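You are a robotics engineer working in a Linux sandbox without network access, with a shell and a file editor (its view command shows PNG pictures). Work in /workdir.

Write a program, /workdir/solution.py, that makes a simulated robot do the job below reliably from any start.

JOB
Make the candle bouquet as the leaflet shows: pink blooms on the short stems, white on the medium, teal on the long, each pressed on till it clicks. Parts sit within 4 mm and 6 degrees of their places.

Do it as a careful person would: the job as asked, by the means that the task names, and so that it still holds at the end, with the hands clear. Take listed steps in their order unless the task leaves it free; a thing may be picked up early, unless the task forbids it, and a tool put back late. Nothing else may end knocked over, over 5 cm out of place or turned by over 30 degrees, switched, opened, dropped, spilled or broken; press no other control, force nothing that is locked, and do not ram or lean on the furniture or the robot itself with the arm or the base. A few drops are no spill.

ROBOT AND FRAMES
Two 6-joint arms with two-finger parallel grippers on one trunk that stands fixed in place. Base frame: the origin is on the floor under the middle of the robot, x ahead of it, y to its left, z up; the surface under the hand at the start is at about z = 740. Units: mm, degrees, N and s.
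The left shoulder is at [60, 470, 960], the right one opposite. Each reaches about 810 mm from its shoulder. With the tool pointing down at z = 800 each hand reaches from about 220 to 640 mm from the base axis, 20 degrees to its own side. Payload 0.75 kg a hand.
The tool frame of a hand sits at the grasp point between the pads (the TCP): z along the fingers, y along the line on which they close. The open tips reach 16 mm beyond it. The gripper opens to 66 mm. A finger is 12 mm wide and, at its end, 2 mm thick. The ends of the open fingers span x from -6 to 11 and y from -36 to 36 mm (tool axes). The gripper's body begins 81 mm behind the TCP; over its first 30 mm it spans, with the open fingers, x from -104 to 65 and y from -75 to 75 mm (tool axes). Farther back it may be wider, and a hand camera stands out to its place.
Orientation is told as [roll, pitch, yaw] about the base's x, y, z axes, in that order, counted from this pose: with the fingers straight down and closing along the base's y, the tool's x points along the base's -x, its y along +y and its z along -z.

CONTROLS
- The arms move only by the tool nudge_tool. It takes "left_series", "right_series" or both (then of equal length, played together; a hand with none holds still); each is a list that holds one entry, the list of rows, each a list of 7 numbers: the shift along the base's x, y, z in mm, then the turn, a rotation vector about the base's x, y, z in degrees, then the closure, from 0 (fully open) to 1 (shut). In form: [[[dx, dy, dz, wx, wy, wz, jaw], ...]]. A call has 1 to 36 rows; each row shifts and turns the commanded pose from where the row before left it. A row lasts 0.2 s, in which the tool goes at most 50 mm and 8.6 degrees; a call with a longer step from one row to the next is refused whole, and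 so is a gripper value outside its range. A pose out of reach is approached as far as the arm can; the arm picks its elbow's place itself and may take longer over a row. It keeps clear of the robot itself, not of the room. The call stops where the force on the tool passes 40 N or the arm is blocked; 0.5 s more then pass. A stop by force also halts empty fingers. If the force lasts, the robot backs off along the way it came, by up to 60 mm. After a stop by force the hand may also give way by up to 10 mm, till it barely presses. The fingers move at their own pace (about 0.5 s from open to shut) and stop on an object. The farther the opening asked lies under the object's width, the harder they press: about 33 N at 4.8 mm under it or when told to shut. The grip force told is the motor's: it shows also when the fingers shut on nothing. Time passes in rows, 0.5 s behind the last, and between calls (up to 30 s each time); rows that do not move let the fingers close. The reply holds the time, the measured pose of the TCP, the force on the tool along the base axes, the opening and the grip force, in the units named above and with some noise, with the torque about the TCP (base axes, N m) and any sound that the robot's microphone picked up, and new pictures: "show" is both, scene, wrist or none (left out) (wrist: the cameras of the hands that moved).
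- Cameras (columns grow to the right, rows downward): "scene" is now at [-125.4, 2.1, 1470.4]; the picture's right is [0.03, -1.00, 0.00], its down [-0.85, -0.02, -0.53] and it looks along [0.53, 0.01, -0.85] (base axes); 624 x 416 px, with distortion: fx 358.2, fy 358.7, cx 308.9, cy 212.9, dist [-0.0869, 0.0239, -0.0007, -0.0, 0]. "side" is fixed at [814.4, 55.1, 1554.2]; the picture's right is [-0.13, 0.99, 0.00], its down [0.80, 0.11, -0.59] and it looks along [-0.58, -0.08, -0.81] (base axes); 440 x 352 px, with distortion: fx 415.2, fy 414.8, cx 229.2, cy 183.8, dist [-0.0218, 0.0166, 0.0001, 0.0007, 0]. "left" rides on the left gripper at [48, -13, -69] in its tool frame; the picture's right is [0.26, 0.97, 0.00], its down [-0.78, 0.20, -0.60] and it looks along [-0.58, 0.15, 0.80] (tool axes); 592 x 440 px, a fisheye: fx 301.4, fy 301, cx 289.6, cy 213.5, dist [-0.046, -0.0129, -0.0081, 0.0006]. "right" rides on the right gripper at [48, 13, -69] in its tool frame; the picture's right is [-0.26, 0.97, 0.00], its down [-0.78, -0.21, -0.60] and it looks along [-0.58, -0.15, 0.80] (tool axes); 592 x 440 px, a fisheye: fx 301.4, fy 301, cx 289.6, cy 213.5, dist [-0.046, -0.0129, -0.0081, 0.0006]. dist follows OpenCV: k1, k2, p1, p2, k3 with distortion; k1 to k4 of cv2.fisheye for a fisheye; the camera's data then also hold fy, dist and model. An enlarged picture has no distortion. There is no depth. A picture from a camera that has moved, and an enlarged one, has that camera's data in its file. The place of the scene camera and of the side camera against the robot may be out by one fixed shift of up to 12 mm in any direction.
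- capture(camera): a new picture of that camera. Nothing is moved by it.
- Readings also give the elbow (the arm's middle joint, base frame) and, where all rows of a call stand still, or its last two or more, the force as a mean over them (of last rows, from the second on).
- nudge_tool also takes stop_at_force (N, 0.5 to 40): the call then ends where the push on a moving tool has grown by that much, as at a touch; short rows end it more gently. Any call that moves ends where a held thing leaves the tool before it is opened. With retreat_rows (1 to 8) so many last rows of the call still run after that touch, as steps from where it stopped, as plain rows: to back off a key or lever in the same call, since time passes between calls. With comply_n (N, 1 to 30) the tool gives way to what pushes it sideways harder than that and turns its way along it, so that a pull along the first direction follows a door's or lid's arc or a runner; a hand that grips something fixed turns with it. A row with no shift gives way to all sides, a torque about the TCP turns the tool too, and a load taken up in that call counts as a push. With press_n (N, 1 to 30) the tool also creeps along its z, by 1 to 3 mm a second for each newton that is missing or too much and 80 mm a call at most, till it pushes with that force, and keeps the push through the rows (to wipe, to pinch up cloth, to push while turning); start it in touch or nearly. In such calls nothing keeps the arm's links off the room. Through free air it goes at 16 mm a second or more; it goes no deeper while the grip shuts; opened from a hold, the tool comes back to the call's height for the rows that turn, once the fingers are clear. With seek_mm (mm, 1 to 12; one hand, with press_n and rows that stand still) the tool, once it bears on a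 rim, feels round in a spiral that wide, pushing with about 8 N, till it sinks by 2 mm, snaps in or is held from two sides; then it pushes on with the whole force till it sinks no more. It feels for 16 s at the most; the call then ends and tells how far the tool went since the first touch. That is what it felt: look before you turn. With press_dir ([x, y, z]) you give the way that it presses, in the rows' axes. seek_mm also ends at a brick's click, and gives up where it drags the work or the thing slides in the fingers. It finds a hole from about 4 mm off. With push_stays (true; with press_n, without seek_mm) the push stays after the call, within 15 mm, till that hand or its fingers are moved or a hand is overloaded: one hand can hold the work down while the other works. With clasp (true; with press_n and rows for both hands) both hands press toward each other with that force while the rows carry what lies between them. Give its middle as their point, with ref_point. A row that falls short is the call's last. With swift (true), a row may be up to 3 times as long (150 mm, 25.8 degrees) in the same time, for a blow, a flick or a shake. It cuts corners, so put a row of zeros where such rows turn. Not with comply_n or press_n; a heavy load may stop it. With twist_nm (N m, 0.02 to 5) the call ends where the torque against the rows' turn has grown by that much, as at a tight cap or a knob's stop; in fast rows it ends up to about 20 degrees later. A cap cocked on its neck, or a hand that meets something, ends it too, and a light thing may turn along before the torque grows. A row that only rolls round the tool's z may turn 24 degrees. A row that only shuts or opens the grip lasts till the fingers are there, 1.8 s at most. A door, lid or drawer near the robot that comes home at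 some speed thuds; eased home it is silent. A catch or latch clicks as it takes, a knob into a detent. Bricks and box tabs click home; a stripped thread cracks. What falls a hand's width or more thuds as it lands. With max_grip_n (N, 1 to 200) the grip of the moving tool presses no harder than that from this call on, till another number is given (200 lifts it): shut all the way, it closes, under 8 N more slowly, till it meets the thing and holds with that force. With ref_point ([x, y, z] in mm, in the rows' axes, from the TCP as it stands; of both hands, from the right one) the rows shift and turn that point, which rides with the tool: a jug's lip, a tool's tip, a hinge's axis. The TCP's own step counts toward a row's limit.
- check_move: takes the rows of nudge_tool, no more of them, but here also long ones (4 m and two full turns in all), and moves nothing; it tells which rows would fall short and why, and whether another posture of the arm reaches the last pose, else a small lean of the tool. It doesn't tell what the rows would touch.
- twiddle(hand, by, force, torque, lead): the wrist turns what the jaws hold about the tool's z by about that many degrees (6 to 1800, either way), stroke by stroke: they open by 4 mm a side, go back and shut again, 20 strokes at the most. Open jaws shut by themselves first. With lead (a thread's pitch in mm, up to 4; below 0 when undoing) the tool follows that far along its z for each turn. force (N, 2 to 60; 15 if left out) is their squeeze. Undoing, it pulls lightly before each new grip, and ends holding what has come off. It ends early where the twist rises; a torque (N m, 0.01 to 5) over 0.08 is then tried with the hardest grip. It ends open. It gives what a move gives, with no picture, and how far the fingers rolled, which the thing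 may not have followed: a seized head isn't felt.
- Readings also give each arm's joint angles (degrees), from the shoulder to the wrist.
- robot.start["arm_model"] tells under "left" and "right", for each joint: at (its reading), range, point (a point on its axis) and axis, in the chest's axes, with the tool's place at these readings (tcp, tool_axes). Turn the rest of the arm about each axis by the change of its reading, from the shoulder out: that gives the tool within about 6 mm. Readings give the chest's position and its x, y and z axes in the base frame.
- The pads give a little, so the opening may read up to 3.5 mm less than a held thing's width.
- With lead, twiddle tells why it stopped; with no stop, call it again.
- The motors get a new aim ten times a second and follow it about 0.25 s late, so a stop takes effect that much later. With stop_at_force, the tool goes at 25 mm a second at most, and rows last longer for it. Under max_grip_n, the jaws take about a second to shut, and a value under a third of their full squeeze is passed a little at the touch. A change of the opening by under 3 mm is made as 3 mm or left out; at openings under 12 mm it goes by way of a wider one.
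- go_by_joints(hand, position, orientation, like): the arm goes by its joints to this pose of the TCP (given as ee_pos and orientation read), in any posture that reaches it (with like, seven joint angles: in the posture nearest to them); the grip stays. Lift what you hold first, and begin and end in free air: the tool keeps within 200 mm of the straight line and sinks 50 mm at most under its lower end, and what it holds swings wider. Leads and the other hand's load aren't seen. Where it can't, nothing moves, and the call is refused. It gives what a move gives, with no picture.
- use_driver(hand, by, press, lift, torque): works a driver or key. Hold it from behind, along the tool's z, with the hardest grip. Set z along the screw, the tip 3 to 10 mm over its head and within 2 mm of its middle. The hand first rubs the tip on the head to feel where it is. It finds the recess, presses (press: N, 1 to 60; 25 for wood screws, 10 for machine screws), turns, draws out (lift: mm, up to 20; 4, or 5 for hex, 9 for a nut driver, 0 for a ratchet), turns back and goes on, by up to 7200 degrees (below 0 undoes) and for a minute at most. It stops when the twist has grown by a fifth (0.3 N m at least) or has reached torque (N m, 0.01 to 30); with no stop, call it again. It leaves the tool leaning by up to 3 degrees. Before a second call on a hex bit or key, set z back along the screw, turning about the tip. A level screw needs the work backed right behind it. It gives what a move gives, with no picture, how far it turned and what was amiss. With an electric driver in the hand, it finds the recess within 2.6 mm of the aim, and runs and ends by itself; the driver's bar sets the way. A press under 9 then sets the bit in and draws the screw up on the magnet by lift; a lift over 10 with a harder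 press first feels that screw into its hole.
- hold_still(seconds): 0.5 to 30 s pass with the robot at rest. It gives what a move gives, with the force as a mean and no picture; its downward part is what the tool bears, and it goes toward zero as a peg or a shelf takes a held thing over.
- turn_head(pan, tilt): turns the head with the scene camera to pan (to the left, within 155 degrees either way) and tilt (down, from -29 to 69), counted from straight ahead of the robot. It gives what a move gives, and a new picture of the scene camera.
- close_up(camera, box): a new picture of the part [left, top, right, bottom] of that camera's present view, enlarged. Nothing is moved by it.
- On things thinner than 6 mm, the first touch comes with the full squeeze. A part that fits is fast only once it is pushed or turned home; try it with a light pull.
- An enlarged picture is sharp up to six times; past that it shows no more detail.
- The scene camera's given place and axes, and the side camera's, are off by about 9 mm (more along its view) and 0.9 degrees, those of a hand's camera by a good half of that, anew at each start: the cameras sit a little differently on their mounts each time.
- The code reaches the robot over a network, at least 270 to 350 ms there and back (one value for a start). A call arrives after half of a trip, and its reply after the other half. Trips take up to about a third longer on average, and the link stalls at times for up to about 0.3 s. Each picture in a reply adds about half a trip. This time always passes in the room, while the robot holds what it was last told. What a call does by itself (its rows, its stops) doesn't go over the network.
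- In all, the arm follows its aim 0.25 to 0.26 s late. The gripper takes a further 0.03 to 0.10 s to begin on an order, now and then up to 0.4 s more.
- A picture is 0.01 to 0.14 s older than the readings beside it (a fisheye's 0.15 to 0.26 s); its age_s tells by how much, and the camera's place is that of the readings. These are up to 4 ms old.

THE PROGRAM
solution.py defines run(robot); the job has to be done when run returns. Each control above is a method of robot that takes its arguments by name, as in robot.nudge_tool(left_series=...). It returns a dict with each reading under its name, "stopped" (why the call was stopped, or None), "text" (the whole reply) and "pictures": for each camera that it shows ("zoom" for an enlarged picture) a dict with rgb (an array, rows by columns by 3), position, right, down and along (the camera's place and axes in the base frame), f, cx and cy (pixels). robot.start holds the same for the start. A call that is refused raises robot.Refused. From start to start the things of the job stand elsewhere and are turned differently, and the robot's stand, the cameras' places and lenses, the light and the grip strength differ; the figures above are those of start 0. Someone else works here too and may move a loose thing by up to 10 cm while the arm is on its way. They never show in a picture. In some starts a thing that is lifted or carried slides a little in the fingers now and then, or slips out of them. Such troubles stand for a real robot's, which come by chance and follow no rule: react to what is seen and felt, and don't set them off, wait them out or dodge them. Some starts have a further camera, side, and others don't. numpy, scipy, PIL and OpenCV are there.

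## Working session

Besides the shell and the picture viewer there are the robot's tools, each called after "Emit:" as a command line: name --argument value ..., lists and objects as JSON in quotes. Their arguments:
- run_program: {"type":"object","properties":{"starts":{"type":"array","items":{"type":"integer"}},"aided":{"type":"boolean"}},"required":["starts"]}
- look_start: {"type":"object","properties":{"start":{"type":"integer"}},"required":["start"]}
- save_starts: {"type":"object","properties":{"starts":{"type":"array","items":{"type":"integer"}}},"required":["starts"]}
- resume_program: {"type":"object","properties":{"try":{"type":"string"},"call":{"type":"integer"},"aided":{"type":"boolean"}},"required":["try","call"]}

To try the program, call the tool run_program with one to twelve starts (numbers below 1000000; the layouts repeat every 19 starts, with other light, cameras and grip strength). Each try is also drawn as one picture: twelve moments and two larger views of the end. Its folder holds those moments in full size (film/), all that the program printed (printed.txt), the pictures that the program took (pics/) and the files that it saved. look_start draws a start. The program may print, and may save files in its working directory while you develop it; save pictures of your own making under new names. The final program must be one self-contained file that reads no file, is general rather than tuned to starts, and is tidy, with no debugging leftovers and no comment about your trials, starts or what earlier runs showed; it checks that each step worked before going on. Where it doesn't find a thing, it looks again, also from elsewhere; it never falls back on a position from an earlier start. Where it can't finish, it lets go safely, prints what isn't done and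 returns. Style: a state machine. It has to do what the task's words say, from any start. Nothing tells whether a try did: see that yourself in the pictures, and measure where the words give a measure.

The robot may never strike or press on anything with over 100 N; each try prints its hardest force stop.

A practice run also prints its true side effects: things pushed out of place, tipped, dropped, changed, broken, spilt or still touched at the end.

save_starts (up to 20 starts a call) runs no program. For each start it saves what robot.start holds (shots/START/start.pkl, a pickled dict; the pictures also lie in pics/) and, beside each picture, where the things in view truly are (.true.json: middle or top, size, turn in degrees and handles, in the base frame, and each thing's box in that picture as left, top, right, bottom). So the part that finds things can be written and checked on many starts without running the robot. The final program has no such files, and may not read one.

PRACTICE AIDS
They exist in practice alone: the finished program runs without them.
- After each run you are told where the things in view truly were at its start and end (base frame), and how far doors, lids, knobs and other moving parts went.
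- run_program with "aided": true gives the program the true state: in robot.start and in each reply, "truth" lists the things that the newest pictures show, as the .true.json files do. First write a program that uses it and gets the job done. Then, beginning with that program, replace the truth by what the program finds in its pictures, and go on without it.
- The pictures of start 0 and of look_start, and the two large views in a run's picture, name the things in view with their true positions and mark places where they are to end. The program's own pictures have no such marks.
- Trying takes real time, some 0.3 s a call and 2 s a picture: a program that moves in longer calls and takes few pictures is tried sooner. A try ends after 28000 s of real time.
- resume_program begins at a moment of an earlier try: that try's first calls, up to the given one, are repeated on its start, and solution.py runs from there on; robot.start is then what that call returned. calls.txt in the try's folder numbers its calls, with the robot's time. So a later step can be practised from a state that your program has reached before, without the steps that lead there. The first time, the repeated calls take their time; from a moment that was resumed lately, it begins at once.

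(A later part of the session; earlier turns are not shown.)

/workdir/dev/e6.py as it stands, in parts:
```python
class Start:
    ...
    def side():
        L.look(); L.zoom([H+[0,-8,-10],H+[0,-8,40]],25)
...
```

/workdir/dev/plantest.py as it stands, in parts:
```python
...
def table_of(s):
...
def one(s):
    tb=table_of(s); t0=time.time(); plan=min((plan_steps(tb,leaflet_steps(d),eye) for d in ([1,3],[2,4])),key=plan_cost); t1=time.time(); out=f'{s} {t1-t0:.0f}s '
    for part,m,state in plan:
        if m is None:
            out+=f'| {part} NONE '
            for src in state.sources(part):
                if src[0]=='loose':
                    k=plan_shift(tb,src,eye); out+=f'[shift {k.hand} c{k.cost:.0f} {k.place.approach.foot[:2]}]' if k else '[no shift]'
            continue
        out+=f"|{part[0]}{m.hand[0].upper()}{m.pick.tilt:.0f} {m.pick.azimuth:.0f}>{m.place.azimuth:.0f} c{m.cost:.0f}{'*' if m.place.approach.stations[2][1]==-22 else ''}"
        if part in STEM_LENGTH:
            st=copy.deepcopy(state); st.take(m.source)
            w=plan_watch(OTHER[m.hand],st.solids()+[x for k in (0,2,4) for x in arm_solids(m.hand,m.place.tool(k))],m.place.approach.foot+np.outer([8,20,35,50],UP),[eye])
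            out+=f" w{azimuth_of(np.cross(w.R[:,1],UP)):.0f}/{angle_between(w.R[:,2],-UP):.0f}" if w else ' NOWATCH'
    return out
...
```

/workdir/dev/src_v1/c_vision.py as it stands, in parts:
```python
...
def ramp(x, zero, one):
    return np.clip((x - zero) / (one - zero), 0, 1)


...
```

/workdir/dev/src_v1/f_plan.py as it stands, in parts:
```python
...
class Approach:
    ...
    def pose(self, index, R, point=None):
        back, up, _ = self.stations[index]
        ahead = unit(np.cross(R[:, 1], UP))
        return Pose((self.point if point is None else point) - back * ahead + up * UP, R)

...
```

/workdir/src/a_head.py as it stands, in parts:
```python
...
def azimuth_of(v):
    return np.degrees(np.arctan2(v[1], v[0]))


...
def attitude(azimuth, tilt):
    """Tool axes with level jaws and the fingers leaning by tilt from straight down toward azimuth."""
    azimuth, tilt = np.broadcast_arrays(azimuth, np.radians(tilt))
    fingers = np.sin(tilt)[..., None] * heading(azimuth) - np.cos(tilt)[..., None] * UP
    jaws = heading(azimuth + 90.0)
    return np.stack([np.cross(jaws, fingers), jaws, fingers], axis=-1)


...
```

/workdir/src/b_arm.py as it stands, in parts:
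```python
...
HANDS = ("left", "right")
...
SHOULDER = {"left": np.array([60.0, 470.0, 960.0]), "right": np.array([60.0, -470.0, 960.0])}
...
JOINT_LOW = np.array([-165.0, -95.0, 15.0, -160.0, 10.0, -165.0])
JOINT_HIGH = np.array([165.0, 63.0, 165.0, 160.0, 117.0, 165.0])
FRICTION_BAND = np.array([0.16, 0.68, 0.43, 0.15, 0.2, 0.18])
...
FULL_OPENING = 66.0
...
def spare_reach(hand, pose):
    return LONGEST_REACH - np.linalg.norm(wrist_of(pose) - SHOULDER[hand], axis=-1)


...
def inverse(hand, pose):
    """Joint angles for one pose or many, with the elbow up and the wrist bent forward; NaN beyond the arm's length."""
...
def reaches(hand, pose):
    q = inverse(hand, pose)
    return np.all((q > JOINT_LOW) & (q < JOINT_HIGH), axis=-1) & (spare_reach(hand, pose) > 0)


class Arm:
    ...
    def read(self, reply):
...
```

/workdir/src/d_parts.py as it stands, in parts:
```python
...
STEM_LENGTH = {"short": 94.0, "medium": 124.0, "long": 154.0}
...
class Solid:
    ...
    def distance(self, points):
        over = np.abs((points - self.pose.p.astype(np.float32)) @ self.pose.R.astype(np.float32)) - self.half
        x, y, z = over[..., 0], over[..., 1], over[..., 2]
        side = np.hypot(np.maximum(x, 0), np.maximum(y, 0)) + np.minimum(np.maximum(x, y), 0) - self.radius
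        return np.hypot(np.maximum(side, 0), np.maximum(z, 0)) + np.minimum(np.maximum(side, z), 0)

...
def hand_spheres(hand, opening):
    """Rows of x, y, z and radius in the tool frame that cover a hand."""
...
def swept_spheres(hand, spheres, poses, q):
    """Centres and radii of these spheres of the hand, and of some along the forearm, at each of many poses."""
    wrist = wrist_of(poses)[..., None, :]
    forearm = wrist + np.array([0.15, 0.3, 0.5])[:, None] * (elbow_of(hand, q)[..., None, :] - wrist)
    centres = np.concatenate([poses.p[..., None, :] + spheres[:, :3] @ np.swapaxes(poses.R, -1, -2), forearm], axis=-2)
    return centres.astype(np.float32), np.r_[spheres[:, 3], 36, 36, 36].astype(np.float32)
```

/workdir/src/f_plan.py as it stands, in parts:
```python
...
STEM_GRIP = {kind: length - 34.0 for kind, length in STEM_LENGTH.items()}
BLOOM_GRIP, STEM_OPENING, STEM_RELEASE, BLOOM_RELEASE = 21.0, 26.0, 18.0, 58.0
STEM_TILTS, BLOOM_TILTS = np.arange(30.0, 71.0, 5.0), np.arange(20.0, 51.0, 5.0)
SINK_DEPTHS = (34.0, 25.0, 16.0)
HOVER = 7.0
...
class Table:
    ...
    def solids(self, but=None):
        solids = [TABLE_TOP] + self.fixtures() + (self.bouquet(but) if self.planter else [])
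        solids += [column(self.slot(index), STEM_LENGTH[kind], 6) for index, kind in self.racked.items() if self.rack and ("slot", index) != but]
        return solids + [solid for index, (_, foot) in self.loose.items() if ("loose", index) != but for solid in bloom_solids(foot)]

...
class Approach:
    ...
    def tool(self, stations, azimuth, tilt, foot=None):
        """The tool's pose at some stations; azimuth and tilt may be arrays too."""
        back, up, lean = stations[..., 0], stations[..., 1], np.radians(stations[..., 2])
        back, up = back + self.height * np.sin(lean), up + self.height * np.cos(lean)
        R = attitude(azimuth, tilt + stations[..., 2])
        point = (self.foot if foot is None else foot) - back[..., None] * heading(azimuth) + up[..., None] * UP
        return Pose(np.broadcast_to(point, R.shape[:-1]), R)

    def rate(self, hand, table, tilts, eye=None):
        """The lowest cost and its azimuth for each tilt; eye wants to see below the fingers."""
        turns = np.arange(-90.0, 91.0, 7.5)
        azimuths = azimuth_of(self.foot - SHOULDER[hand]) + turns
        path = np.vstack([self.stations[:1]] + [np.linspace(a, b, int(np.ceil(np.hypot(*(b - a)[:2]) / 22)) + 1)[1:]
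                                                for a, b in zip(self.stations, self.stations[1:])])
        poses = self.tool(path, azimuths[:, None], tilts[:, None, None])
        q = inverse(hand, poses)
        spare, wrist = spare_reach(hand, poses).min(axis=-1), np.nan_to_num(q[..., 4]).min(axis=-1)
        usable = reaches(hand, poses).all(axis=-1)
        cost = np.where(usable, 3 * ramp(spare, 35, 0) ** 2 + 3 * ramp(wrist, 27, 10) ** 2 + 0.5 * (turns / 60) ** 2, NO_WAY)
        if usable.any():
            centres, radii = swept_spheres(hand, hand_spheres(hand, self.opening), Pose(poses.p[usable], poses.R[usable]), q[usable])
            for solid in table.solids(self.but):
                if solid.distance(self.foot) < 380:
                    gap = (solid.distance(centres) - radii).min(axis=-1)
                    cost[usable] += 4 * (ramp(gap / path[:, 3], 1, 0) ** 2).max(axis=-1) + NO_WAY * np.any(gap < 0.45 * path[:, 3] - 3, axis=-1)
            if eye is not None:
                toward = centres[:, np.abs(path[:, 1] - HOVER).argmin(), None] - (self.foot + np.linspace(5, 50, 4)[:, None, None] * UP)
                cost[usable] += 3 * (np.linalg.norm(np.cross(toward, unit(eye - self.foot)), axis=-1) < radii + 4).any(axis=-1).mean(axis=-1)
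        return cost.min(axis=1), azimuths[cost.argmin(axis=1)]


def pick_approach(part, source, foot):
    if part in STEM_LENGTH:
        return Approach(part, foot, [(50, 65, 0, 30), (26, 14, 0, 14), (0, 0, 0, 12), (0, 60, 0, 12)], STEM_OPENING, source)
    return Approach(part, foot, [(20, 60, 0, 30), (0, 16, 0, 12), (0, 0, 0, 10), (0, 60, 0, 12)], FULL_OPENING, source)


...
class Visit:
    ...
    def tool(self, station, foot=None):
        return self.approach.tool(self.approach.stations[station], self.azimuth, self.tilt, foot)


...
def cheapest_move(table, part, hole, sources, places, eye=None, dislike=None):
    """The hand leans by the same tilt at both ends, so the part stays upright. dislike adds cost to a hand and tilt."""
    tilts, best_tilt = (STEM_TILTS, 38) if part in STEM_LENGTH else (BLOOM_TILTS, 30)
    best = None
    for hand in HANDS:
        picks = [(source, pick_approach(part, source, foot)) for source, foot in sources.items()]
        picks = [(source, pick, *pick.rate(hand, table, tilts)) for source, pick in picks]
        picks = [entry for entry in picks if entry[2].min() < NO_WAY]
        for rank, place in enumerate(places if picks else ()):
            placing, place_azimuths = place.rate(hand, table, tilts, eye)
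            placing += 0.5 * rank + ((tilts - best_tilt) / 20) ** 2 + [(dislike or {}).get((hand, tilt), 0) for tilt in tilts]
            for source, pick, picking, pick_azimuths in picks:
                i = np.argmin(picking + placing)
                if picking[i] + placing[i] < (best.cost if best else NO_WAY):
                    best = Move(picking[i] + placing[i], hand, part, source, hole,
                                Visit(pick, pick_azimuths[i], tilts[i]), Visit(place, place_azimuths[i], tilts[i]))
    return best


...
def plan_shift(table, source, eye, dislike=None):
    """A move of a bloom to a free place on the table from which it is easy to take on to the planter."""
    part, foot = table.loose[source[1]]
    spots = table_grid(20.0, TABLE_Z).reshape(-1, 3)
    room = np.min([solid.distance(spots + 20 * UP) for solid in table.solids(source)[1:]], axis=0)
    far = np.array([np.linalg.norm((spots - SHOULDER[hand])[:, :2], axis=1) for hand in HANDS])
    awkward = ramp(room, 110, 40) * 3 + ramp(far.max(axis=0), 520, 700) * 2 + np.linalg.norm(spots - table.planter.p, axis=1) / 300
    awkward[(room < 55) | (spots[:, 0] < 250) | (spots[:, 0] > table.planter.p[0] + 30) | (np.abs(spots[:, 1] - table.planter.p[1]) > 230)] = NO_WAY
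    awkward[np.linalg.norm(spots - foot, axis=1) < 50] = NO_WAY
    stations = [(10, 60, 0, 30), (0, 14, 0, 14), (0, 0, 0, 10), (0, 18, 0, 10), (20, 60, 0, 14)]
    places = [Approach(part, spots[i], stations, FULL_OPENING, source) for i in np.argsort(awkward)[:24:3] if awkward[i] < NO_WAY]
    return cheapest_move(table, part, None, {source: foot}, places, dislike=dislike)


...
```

```bash
cd /workdir && python3 - <<'E'
p='/workdir/src/b_arm.py'; s=open(p).read()
s=s.replace("JOINT_HIGH = np.array([165.0, 63.0,","JOINT_HIGH = np.array([165.0, 68.5,")
open(p,'w').write(s)
p='/workdir/src/f_plan.py'; s=open(p).read()
s=s.replace("R = attitude(azimuth, tilt + stations[..., 2])","R = attitude(azimuth + 180 * (tilt < 0), tilt + stations[..., 2])")
s=s.replace('"""The tool\'s pose at some stations; azimuth and tilt may be arrays too."""','"""The tool\'s pose at some stations, for one attitude or many. With a tilt below 0 the camera is on the far side."""')
s=s.replace('''    tilts, best_tilt = (STEM_TILTS, 38) if part in STEM_LENGTH else (BLOOM_TILTS, 30)
''','''    tilts, best_tilt = (STEM_TILTS, 38) if part in STEM_LENGTH else (SHIFT_TILTS if hole is None else BLOOM_TILTS, 30)
''')
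s=s.replace("((tilts - best_tilt) / 20) ** 2","((np.abs(tilts) - best_tilt) / 20) ** 2 + (tilts < 0)")
s=s.replace("SINK_DEPTHS =","SHIFT_TILTS = np.r_[-45.0:-9.0:5.0, 0.0:56.0:5.0]\nSINK_DEPTHS =")
s=s.replace("3 * ramp(wrist, 27, 10) ** 2 +","3 * ramp(wrist, 27, 10) ** 2 + ramp(q[..., 1].max(axis=-1), 64, 69) +")
open(p,'w').write(s)
p='/workdir/dev/plantest.py'; s=open(p).read()
s=s.replace("{'*' if m.place.approach.stations[2][1]==-22 else ''}","{'d%d'%-m.place.approach.stations[2][1] if part in STEM_LENGTH else ''}").replace("[shift {k.hand}","[shift {k.hand} {k.pick.tilt} {k.pick.azimuth:.0f}")
s=s.replace("""if w else ' NOWATCH'""","""[:0] if w else ' NOWATCH'""")
open(p,'w').write(s)
E
OMP_NUM_THREADS=1 python3 dev/plantest.py
```

```text
0 9s |sL40 -76>-82 c2d34|sL30 -4>10 c1d34|pL35 -75>-35 c1|pR35 7>54 c1|mL30 -67>-40 c0d34|mL35 -64>-69 c0d34|wR40 106>57 c1|wR35 -10>48 c1|lL35 -54>-47 c1d16|tL35 -33>-47 c1
1 10s |sR30 67>-15 c1d34|sR30 63>-13 c2d34|pR35 -3>37 c1|pR30 44>54 c1|mR40 45>78 c0d34|mL35 -13>-57 c0d34|wR35 -10>51 c1|wR35 -26>63 c1|lL35 -55>-31 c1d16|tR40 75>34 c1
2 8s |sR50 42>72 c1d34|sL40 -72>-77 c2d34|pR35 -11>67 c1| pink NONE [no shift]|mL40 -8>-74 c1d25|mL40 -65>-72 c0d34|wL30 -81>-50 c1| white NONE [shift right -25.0 16 c6 [270.   0.]]|lL35 -18>-54 c1d16|tR40 76>32 c1
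3 10s |sR40 53>84 c2d34|sL30 -9>9 c1d34|pR40 -5>50 c1|pR35 87>46 c1|mL30 -12>-42 c0d34|mL35 -69>-70 c0d34|wR40 14>56 c1|wR35 91>47 c1|lL35 -58>-48 c1d16|tL35 -92>-48 c1
4 9s |sL40 -76>-88 c2d34|sL30 -72>13 c2d34|pR35 3>33 c1|pR35 -19>55 c1|mL30 -47>-67 c0d34|mL35 -22>-76 c0d34|wR35 -6>60 c1|wR50 59>28 c5|lL35 -34>-53 c1d16|tR40 9>55 c1
5 12s |sR35 56>87 c2d34|sR45 37>93 c1d34|pR40 79>27 c1|pR35 74>63 c1|mR35 63>79 c0d34|mL35 -17>-70 c0d34|wR35 -5>55 c1|wR30 -17>49 c1|lL35 -21>-66 c1d16|tR35 118>52 c2
6 11s |sR30 63>-8 c2d34|sR40 45>83 c2d34|pR40 83>23 c1|pR35 73>29 c1|mR35 63>76 c0d34|mL35 -17>-78 c0d34|wR40 -14>81 c1|wR35 118>24 c2|lL35 -21>-61 c1d16|tL25 -68>-61 c2
7 7s |sL30 -3>19 c1d34|sL30 1>9 c2d34|pL40 -70>-64 c1|pR35 11>53 c1|mL35 -64>-69 c0d34|mL30 -53>-61 c0d34|wR40 4>58 c1|wR40 2>49 c1|lL35 -51>-46 c1d16|tR40 56>53 c1
8 7s |sL40 -70>-79 c2d34|sL40 -65>-77 c1d34|pL35 -51>-64 c1|pL35 19>-62 c1|mL40 -62>-83 c0d34|mL30 -59>-66 c0d34|wR40 65>33 c1|wL40 -10>-30 c1|lL35 -56>-52 c1d16|tR30 36>53 c1
9 9s |sL40 -76>-89 c2d34|sL30 -4>-72 c1d34|pR35 -4>52 c1|pR35 -2>33 c1|mL35 -68>-77 c0d34|mL30 -58>-76 c0d34|wR35 60>58 c1|wR35 -0>49 c1|lL35 -18>-54 c1d16|tR40 -6>61 c1
10 8s |sL40 -76>-73 c1d34|sL40 -71>-84 c2d34|pR35 104>58 c1|pL35 -138>-65 c2|mL40 -66>-78 c0d34|mL30 5>-79 c0d34|wL35 -94>-49 c1|wR40 11>60 c1|lL35 -59>-41 c1d16|tR35 11>64 c1
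11 8s |sL35 -3>31 c2d34|sL40 -65>-79 c2d34|pL35 -59>-66 c1|pR35 78>63 c2|mL40 -62>-72 c0d34|mL30 -59>-65 c0d34|wL30 -63>-43 c1|wL30 -33>-65 c1|lL35 -56>-65 c1d16|tR50 52>62 c2
12 8s |sL45 -63>-92 c1d34|sL40 -65>-87 c2d34|pR40 13>55 c1|pL30 -44>-57 c1|mL40 -62>-83 c0d34|mL30 -59>-66 c0d34|wL35 -37>-51 c1|wL35 -6>-75 c1|lL35 -56>-52 c1d16|tR35 68>48 c1
13 8s |sR30 63>-17 c1d34|sR40 44>75 c1d34|pR40 3>15 c1|pR35 -15>36 c1|mR50 34>67 c1d34|mL45 -70>-64 c0d34|wR35 -12>43 c1|wR35 -27>22 c1|lL50 -67>-38 c4d16|tR40 44>25 c1
14 11s |sR40 53>92 c2d34|sL40 -76>-84 c2d34|pR35 53>22 c1|pR35 80>32 c1|mL40 -72>-82 c1d25|mL35 -69>-86 c0d34|wR30 6>60 c1|wR35 81>76 c1|lL35 -58>-73 c1d16|tR40 66>34 c1
15 6s |sR40 44>71 c1d34|sR50 33>61 c2d34|pR40 54>38 c1|pR35 26>49 c1|mR60 30>58 c2d34|mL40 -14>-54 c0d34|wR40 1>44 c1|wR35 6>35 c1|lL50 -57>-63 c4d16|tR35 -15>47 c1
16 12s |sR40 35>151 c1d34|sL40 -24>-86 c2d34|pR40 -23>31 c1|pR35 -15>25 c1|mR35 50>82 c0d34|mL35 -69>-84 c0d34|wR40 4>22 c1|wR30 -14>49 c1|lL35 -51>-76 c1d16|tR35 103>73 c1
17 7s |sL40 -71>-84 c2d34|sL40 -67>-82 c1d34|pR35 -10>49 c1|pL40 -79>-67 c2|mL35 -64>-63 c0d34|mL30 -53>-73 c0d34|wR35 53>37 c1|wR40 76>44 c1|lL35 -51>-46 c1d16|tR40 2>60 c1
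18 9s |sL30 -14>9 c1d34|sL30 -9>7 c2d34|pR35 98>55 c1|pR45 44>58 c1|mL30 -12>-49 c0d34|mL35 -69>-68 c0d34|wL35 -98>-49 c1|wR40 81>57 c1|lL35 -58>-48 c1d16|tL35 -67>-48 c1
```

```bash
cd /workdir && cat > /tmp/t.py <<'E'
exec(open('/workdir/dev/plantest.py').read().split('def one')[0])
def why(ap,h,tb,tilt,turns):
    for turn in turns:
        az=azimuth_of(ap.foot-SHOULDER[h])+turn
        poses=ap.tool(ap.stations,np.array(az),np.array(tilt)); q=inverse(h,poses)
        c,r=swept_spheres(h,hand_spheres(h,ap.opening),poses,q)
        G=[(np.round(so.pose.p).astype(int).tolist(),(so.distance(c)-r).min(axis=-1).round().tolist(),hand_spheres(h,ap.opening)[min((so.distance(c)-r).min(axis=0).argmin(),len(r)-4)].tolist()) for so in tb.solids(ap.but) if ((so.distance(c)-r).min(axis=-1)<0.45*ap.stations[:,3]).any()]
        print(h,tilt,turn,'spare',spare_reach(h,poses).round(),'q',q[2].round(),G)
tb=table_of(2); print(tb.loose); tb.loose.pop(3)
f=tb.loose[1][1]
for h in HANDS: print(h,pick_approach('pink',('loose',1),f).rate(h,tb,SHIFT_TILTS))
for t in (-30.,-35.,-45.): why(pick_approach('pink',('loose',1),f),'left',tb,t,(-30,-15))
for t in (-35.,-45.): why(pick_approach('pink',('loose',1),f),'right',tb,t,(15,30))
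for t in (45.,55.): why(pick_approach('pink',('loose',1),f),'left',tb,t,(-45,-30))
E
python3 /tmp/t.py
```

```text
{0: ('pink', array([ 460., -272.,  740.])), 1: ('pink', array([558.,  10., 740.])), 2: ('white', array([400.,  49., 740.])), 3: ('white', array([576., -63., 740.])), 4: ('teal', array([ 313., -206.,  740.]))}
left (array([1000., 1000., 1000., 1000., 1000., 1000., 1000., 1000., 1000., 1000., 1000., 1000., 1000., 1000., 1000., 1000., 1000., 1000., 1000., 1000.]), array([-132.73, -132.73, -132.73, -132.73, -132.73, -132.73, -132.73, -132.73, -132.73, -132.73, -132.73, -132.73, -132.73, -132.73, -132.73, -132.73, -132.73, -132.73, -132.73, -132.73]))
right (array([1000., 1000., 1000., 1000., 1000., 1000., 1000., 1000., 1000., 1000., 1000., 1000., 1000., 1000., 1000., 1000., 1000., 1000., 1000., 1000.]), array([-46.05, -46.05, -46.05, -46.05, -46.05, -46.05, -46.05, -46.05, -46.05, -46.05, -46.05, -46.05, -46.05, -46.05, -46.05, -46.05, -46.05, -46.05, -46.05, -46.05]))
left -30.0 -30 spare [11. -5. -5. -6.] q [ 38.  70.  34.  21.  53. 136.] [([443, -61, 770], [21.0, 1.0, -2.0, 18.0], [9.0, 48.0, -38.0, 14.0]), ([496, 160, 807], [-14.0, -5.0, -5.0, -1.0], [-85.0, 8.0, -120.0, 28.0]), ([541, 160, 822], [-13.0, -9.0, -9.0, -9.0], [-85.0, -8.0, -120.0, 28.0])]
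left -30.0 -15 spare [25.  7.  6.  6.] q [ 40.  66.  43.  13.  43. 155.] [([443, -61, 770], [15.0, -3.0, -10.0, 21.0], [9.0, 48.0, -38.0, 14.0]), ([451, 160, 807], [0.0, 17.0, 17.0, 19.0], [-85.0, 8.0, -120.0, 28.0]), ([496, 160, 807], [-8.0, -1.0, -1.0, 2.0], [-85.0, -8.0, -120.0, 28.0])]
left -35.0 -30 spare [23.  7.  6.  7.] q [ 37.  67.  43.  28.  44. 128.] [([451, 160, 760], [63.0, 19.0, 3.0, 63.0], [-85.0, -8.0, -120.0, 28.0]), ([443, -61, 770], [21.0, 2.0, 1.0, 18.0], [9.0, 48.0, -38.0, 14.0]), ([496, 160, 807], [-26.0, -10.0, -10.0, -10.0], [-85.0, 8.0, -120.0, 28.0]), ([541, 160, 822], [-11.0, -11.0, -11.0, -11.0], [-85.0, -8.0, -120.0, 28.0])]
left -35.0 -15 spare [39. 21. 20. 20.] q [ 40.  63.  51.  19.  34. 150.] [([451, 160, 760], [63.0, 20.0, 4.0, 63.0], [-85.0, -8.0, -120.0, 28.0]), ([443, -61, 770], [16.0, -2.0, -11.0, 21.0], [9.0, 48.0, -38.0, 14.0]), ([451, 160, 807], [-8.0, 12.0, 12.0, 12.0], [-85.0, 8.0, -120.0, 28.0]), ([496, 160, 807], [-14.0, -5.0, -5.0, -5.0], [-85.0, -8.0, -120.0, 28.0])]
left -45.0 -30 spare [45. 27. 26. 29.] q [ 35.  63.  55.  50.  34. 107.] [([451, 160, 760], [38.0, -6.0, -22.0, 38.0], [-85.0, -8.0, -120.0, 28.0]), ([443, -61, 770], [20.0, 5.0, 5.0, 19.0], [5.0, 44.0, -22.0, 10.0]), ([496, 160, 807], [-26.0, -16.0, -16.0, -16.0], [-85.0, 8.0, -120.0, 28.0]), ([541, 160, 822], [-8.0, -13.0, -13.0, -13.0], [-85.0, -8.0, -120.0, 28.0])]
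left -45.0 -15 spare [65. 45. 43. 46.] q [ 39.  59.  63.  43.  20. 125.] [([451, 160, 760], [38.0, -6.0, -20.0, 38.0], [-85.0, -8.0, -120.0, 28.0]), ([443, -61, 770], [17.0, -2.0, -7.0, 20.0], [9.0, 48.0, -38.0, 14.0]), ([451, 160, 807], [-15.0, 5.0, 5.0, 5.0], [-85.0, 8.0, -120.0, 28.0]), ([496, 160, 807], [-14.0, -9.0, -9.0, -9.0], [-85.0, -8.0, -120.0, 28.0])]
right -35.0 15 spare [26.  7.  6.  7.] q [ 41.  67.  43.  17.  38. 152.] [([443, -61, 770], [20.0, -1.0, -17.0, 33.0], [-85.0, -8.0, -120.0, 28.0])]
right -35.0 30 spare [ 9. -7. -7. -7.] q [ 38.  72.  32.  26.  50. 132.] [([443, -61, 770], [16.0, -11.0, -15.0, 26.0], [-12.0, -53.0, -58.0, 17.0])]
right -45.0 15 spare [51. 31. 30. 33.] q [ 40.  62.  56.  37.  22. 131.] [([443, -61, 770], [18.0, -26.0, -41.0, 18.0], [-85.0, -8.0, -120.0, 28.0])]
right -45.0 30 spare [31. 14. 12. 15.] q [ 37.  67.  47.  45.  37. 113.] [([443, -61, 770], [16.0, -16.0, -23.0, 19.0], [-12.0, -53.0, -58.0, 17.0])]
left 45.0 -45 spare [14.  1. -0.  2.] q [ 33.  71.  38.  47.  52. -79.] [([541, 160, 822], [6.0, -13.0, -23.0, 16.0], [-4.0, 0.0, -195.0, 36.0])]
left 45.0 -30 spare [45. 27. 26. 29.] q [ 35.  63.  55.  50.  34. -73.] [([443, -61, 770], [20.0, 5.0, 5.0, 19.0], [-5.0, -44.0, -22.0, 10.0]), ([541, 160, 822], [11.0, -4.0, -10.0, 20.0], [-4.0, 0.0, -195.0, 36.0])]
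left 55.0 -45 spare [25. 11.  9. 14.] q [ 31.  71.  45.  64.  49. -95.] [([541, 160, 822], [-18.0, -29.0, -29.0, -11.0], [-4.0, 0.0, -195.0, 36.0])]
left 55.0 -30 spare [61. 42. 40. 46.] q [  34.   63.   61.   77.   32. -100.] [([496, 160, 807], [11.0, -11.0, -24.0, 20.0], [-4.0, 0.0, -195.0, 36.0]), ([541, 160, 822], [-8.0, -12.0, -12.0, -3.0], [-4.0, 0.0, -195.0, 36.0])]
```

```bash
cd /workdir && python3 - <<'E'
p='/workdir/src/f_plan.py'; s=open(p).read()
s=s.replace("BLOOM_GRIP, STEM_OPENING, STEM_RELEASE, BLOOM_RELEASE = 21.0, 26.0, 18.0, 58.0","BLOOM_GRIP, BLOOM_OPENING, STEM_OPENING, STEM_RELEASE = 21.0, 57.0, 26.0, 18.0")
s=s.replace("BLOOM_RELEASE","BLOOM_OPENING").replace("(0, 60, 0, 12)], FULL_OPENING","(0, 60, 0, 12)], BLOOM_OPENING").replace("stations, FULL_OPENING, source","stations, BLOOM_OPENING, source")
s=s.replace("0.5 * rank","(rank if hole is not None else 0.1 * rank)")
open(p,'w').write(s)
E
cat > /tmp/t.py <<'E'
exec(open('/workdir/dev/plantest.py').read().split('def one')[0])
def best(ap,h,tb,tilts):
    out=[]
    for tilt in tilts:
      for turn in np.arange(-70,71,2.5):
        az=azimuth_of(ap.foot-SHOULDER[h])+turn
        poses=ap.tool(ap.stations,np.array(az),np.array(tilt)); q=inverse(h,poses)
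        if not reaches(h,poses).all(): continue
        c,r=swept_spheres(h,hand_spheres(h,ap.opening),poses,q)
        g=np.min([(so.distance(c)-r).min(axis=-1) for so in tb.solids(ap.but)[1:]],axis=0)
        out.append((g.min().round(1),h,tilt,turn,g.round(),spare_reach(h,poses).min().round()))
    for o in sorted(out,key=lambda o:-o[0])[:5]: print(o)
tb=table_of(2)
for h in HANDS: best(pick_approach('white',('loose',3),tb.loose[3][1]),h,tb,np.arange(-55,60,2.5))
tb.loose.pop(3)
for h in HANDS: best(pick_approach('pink',('loose',1),tb.loose[1][1]),h,tb,np.arange(-55,60,2.5))
E
python3 /tmp/t.py
```

```text
(np.float32(8.7), 'right', np.float64(-22.5), np.float64(-20.0), array([37., 18.,  9., 47.], dtype=float32), np.float64(1.0))
(np.float32(7.4), 'right', np.float64(-22.5), np.float64(-17.5), array([36., 17.,  7., 47.], dtype=float32), np.float64(2.0))
(np.float32(7.3), 'right', np.float64(-40.0), np.float64(50.0), array([39., 13.,  7., 38.], dtype=float32), np.float64(4.0))
(np.float32(7.3), 'right', np.float64(40.0), np.float64(50.0), array([39., 13.,  7., 38.], dtype=float32), np.float64(4.0))
(np.float32(7.2), 'right', np.float64(-35.0), np.float64(47.5), array([38., 13.,  7., 38.], dtype=float32), np.float64(2.0))
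(np.float32(4.9), 'left', np.float64(35.0), np.float64(-32.5), array([25.,  7.,  5., 22.], dtype=float32), np.float64(3.0))
(np.float32(4.3), 'left', np.float64(37.5), np.float64(-30.0), array([24.,  6.,  4., 22.], dtype=float32), np.float64(12.0))
(np.float32(3.3), 'left', np.float64(37.5), np.float64(-32.5), array([23.,  8.,  3., 22.], dtype=float32), np.float64(8.0))
(np.float32(3.3), 'left', np.float64(40.0), np.float64(-27.5), array([22.,  6.,  3., 22.], dtype=float32), np.float64(20.0))
(np.float32(3.0), 'left', np.float64(35.0), np.float64(-30.0), array([24.,  6.,  3., 22.], dtype=float32), np.float64(6.0))
(np.float32(-8.0), 'right', np.float64(45.0), np.float64(-32.5), array([24., -8., -8., 25.], dtype=float32), np.float64(9.0))
(np.float32(-10.9), 'right', np.float64(47.5), np.float64(-32.5), array([ 20.,  -8., -11.,  22.], dtype=float32), np.float64(12.0))
(np.float32(-11.5), 'right', np.float64(-32.5), np.float64(-12.5), array([ 34.,   5., -11.,  47.], dtype=float32), np.float64(1.0))
(np.float32(-11.5), 'right', np.float64(-32.5), np.float64(-10.0), array([ 32.,   5., -11.,  46.], dtype=float32), np.float64(2.0))
(np.float32(-11.5), 'right', np.float64(-32.5), np.float64(10.0), array([ 22.,   5., -11.,  36.], dtype=float32), np.float64(2.0))
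```

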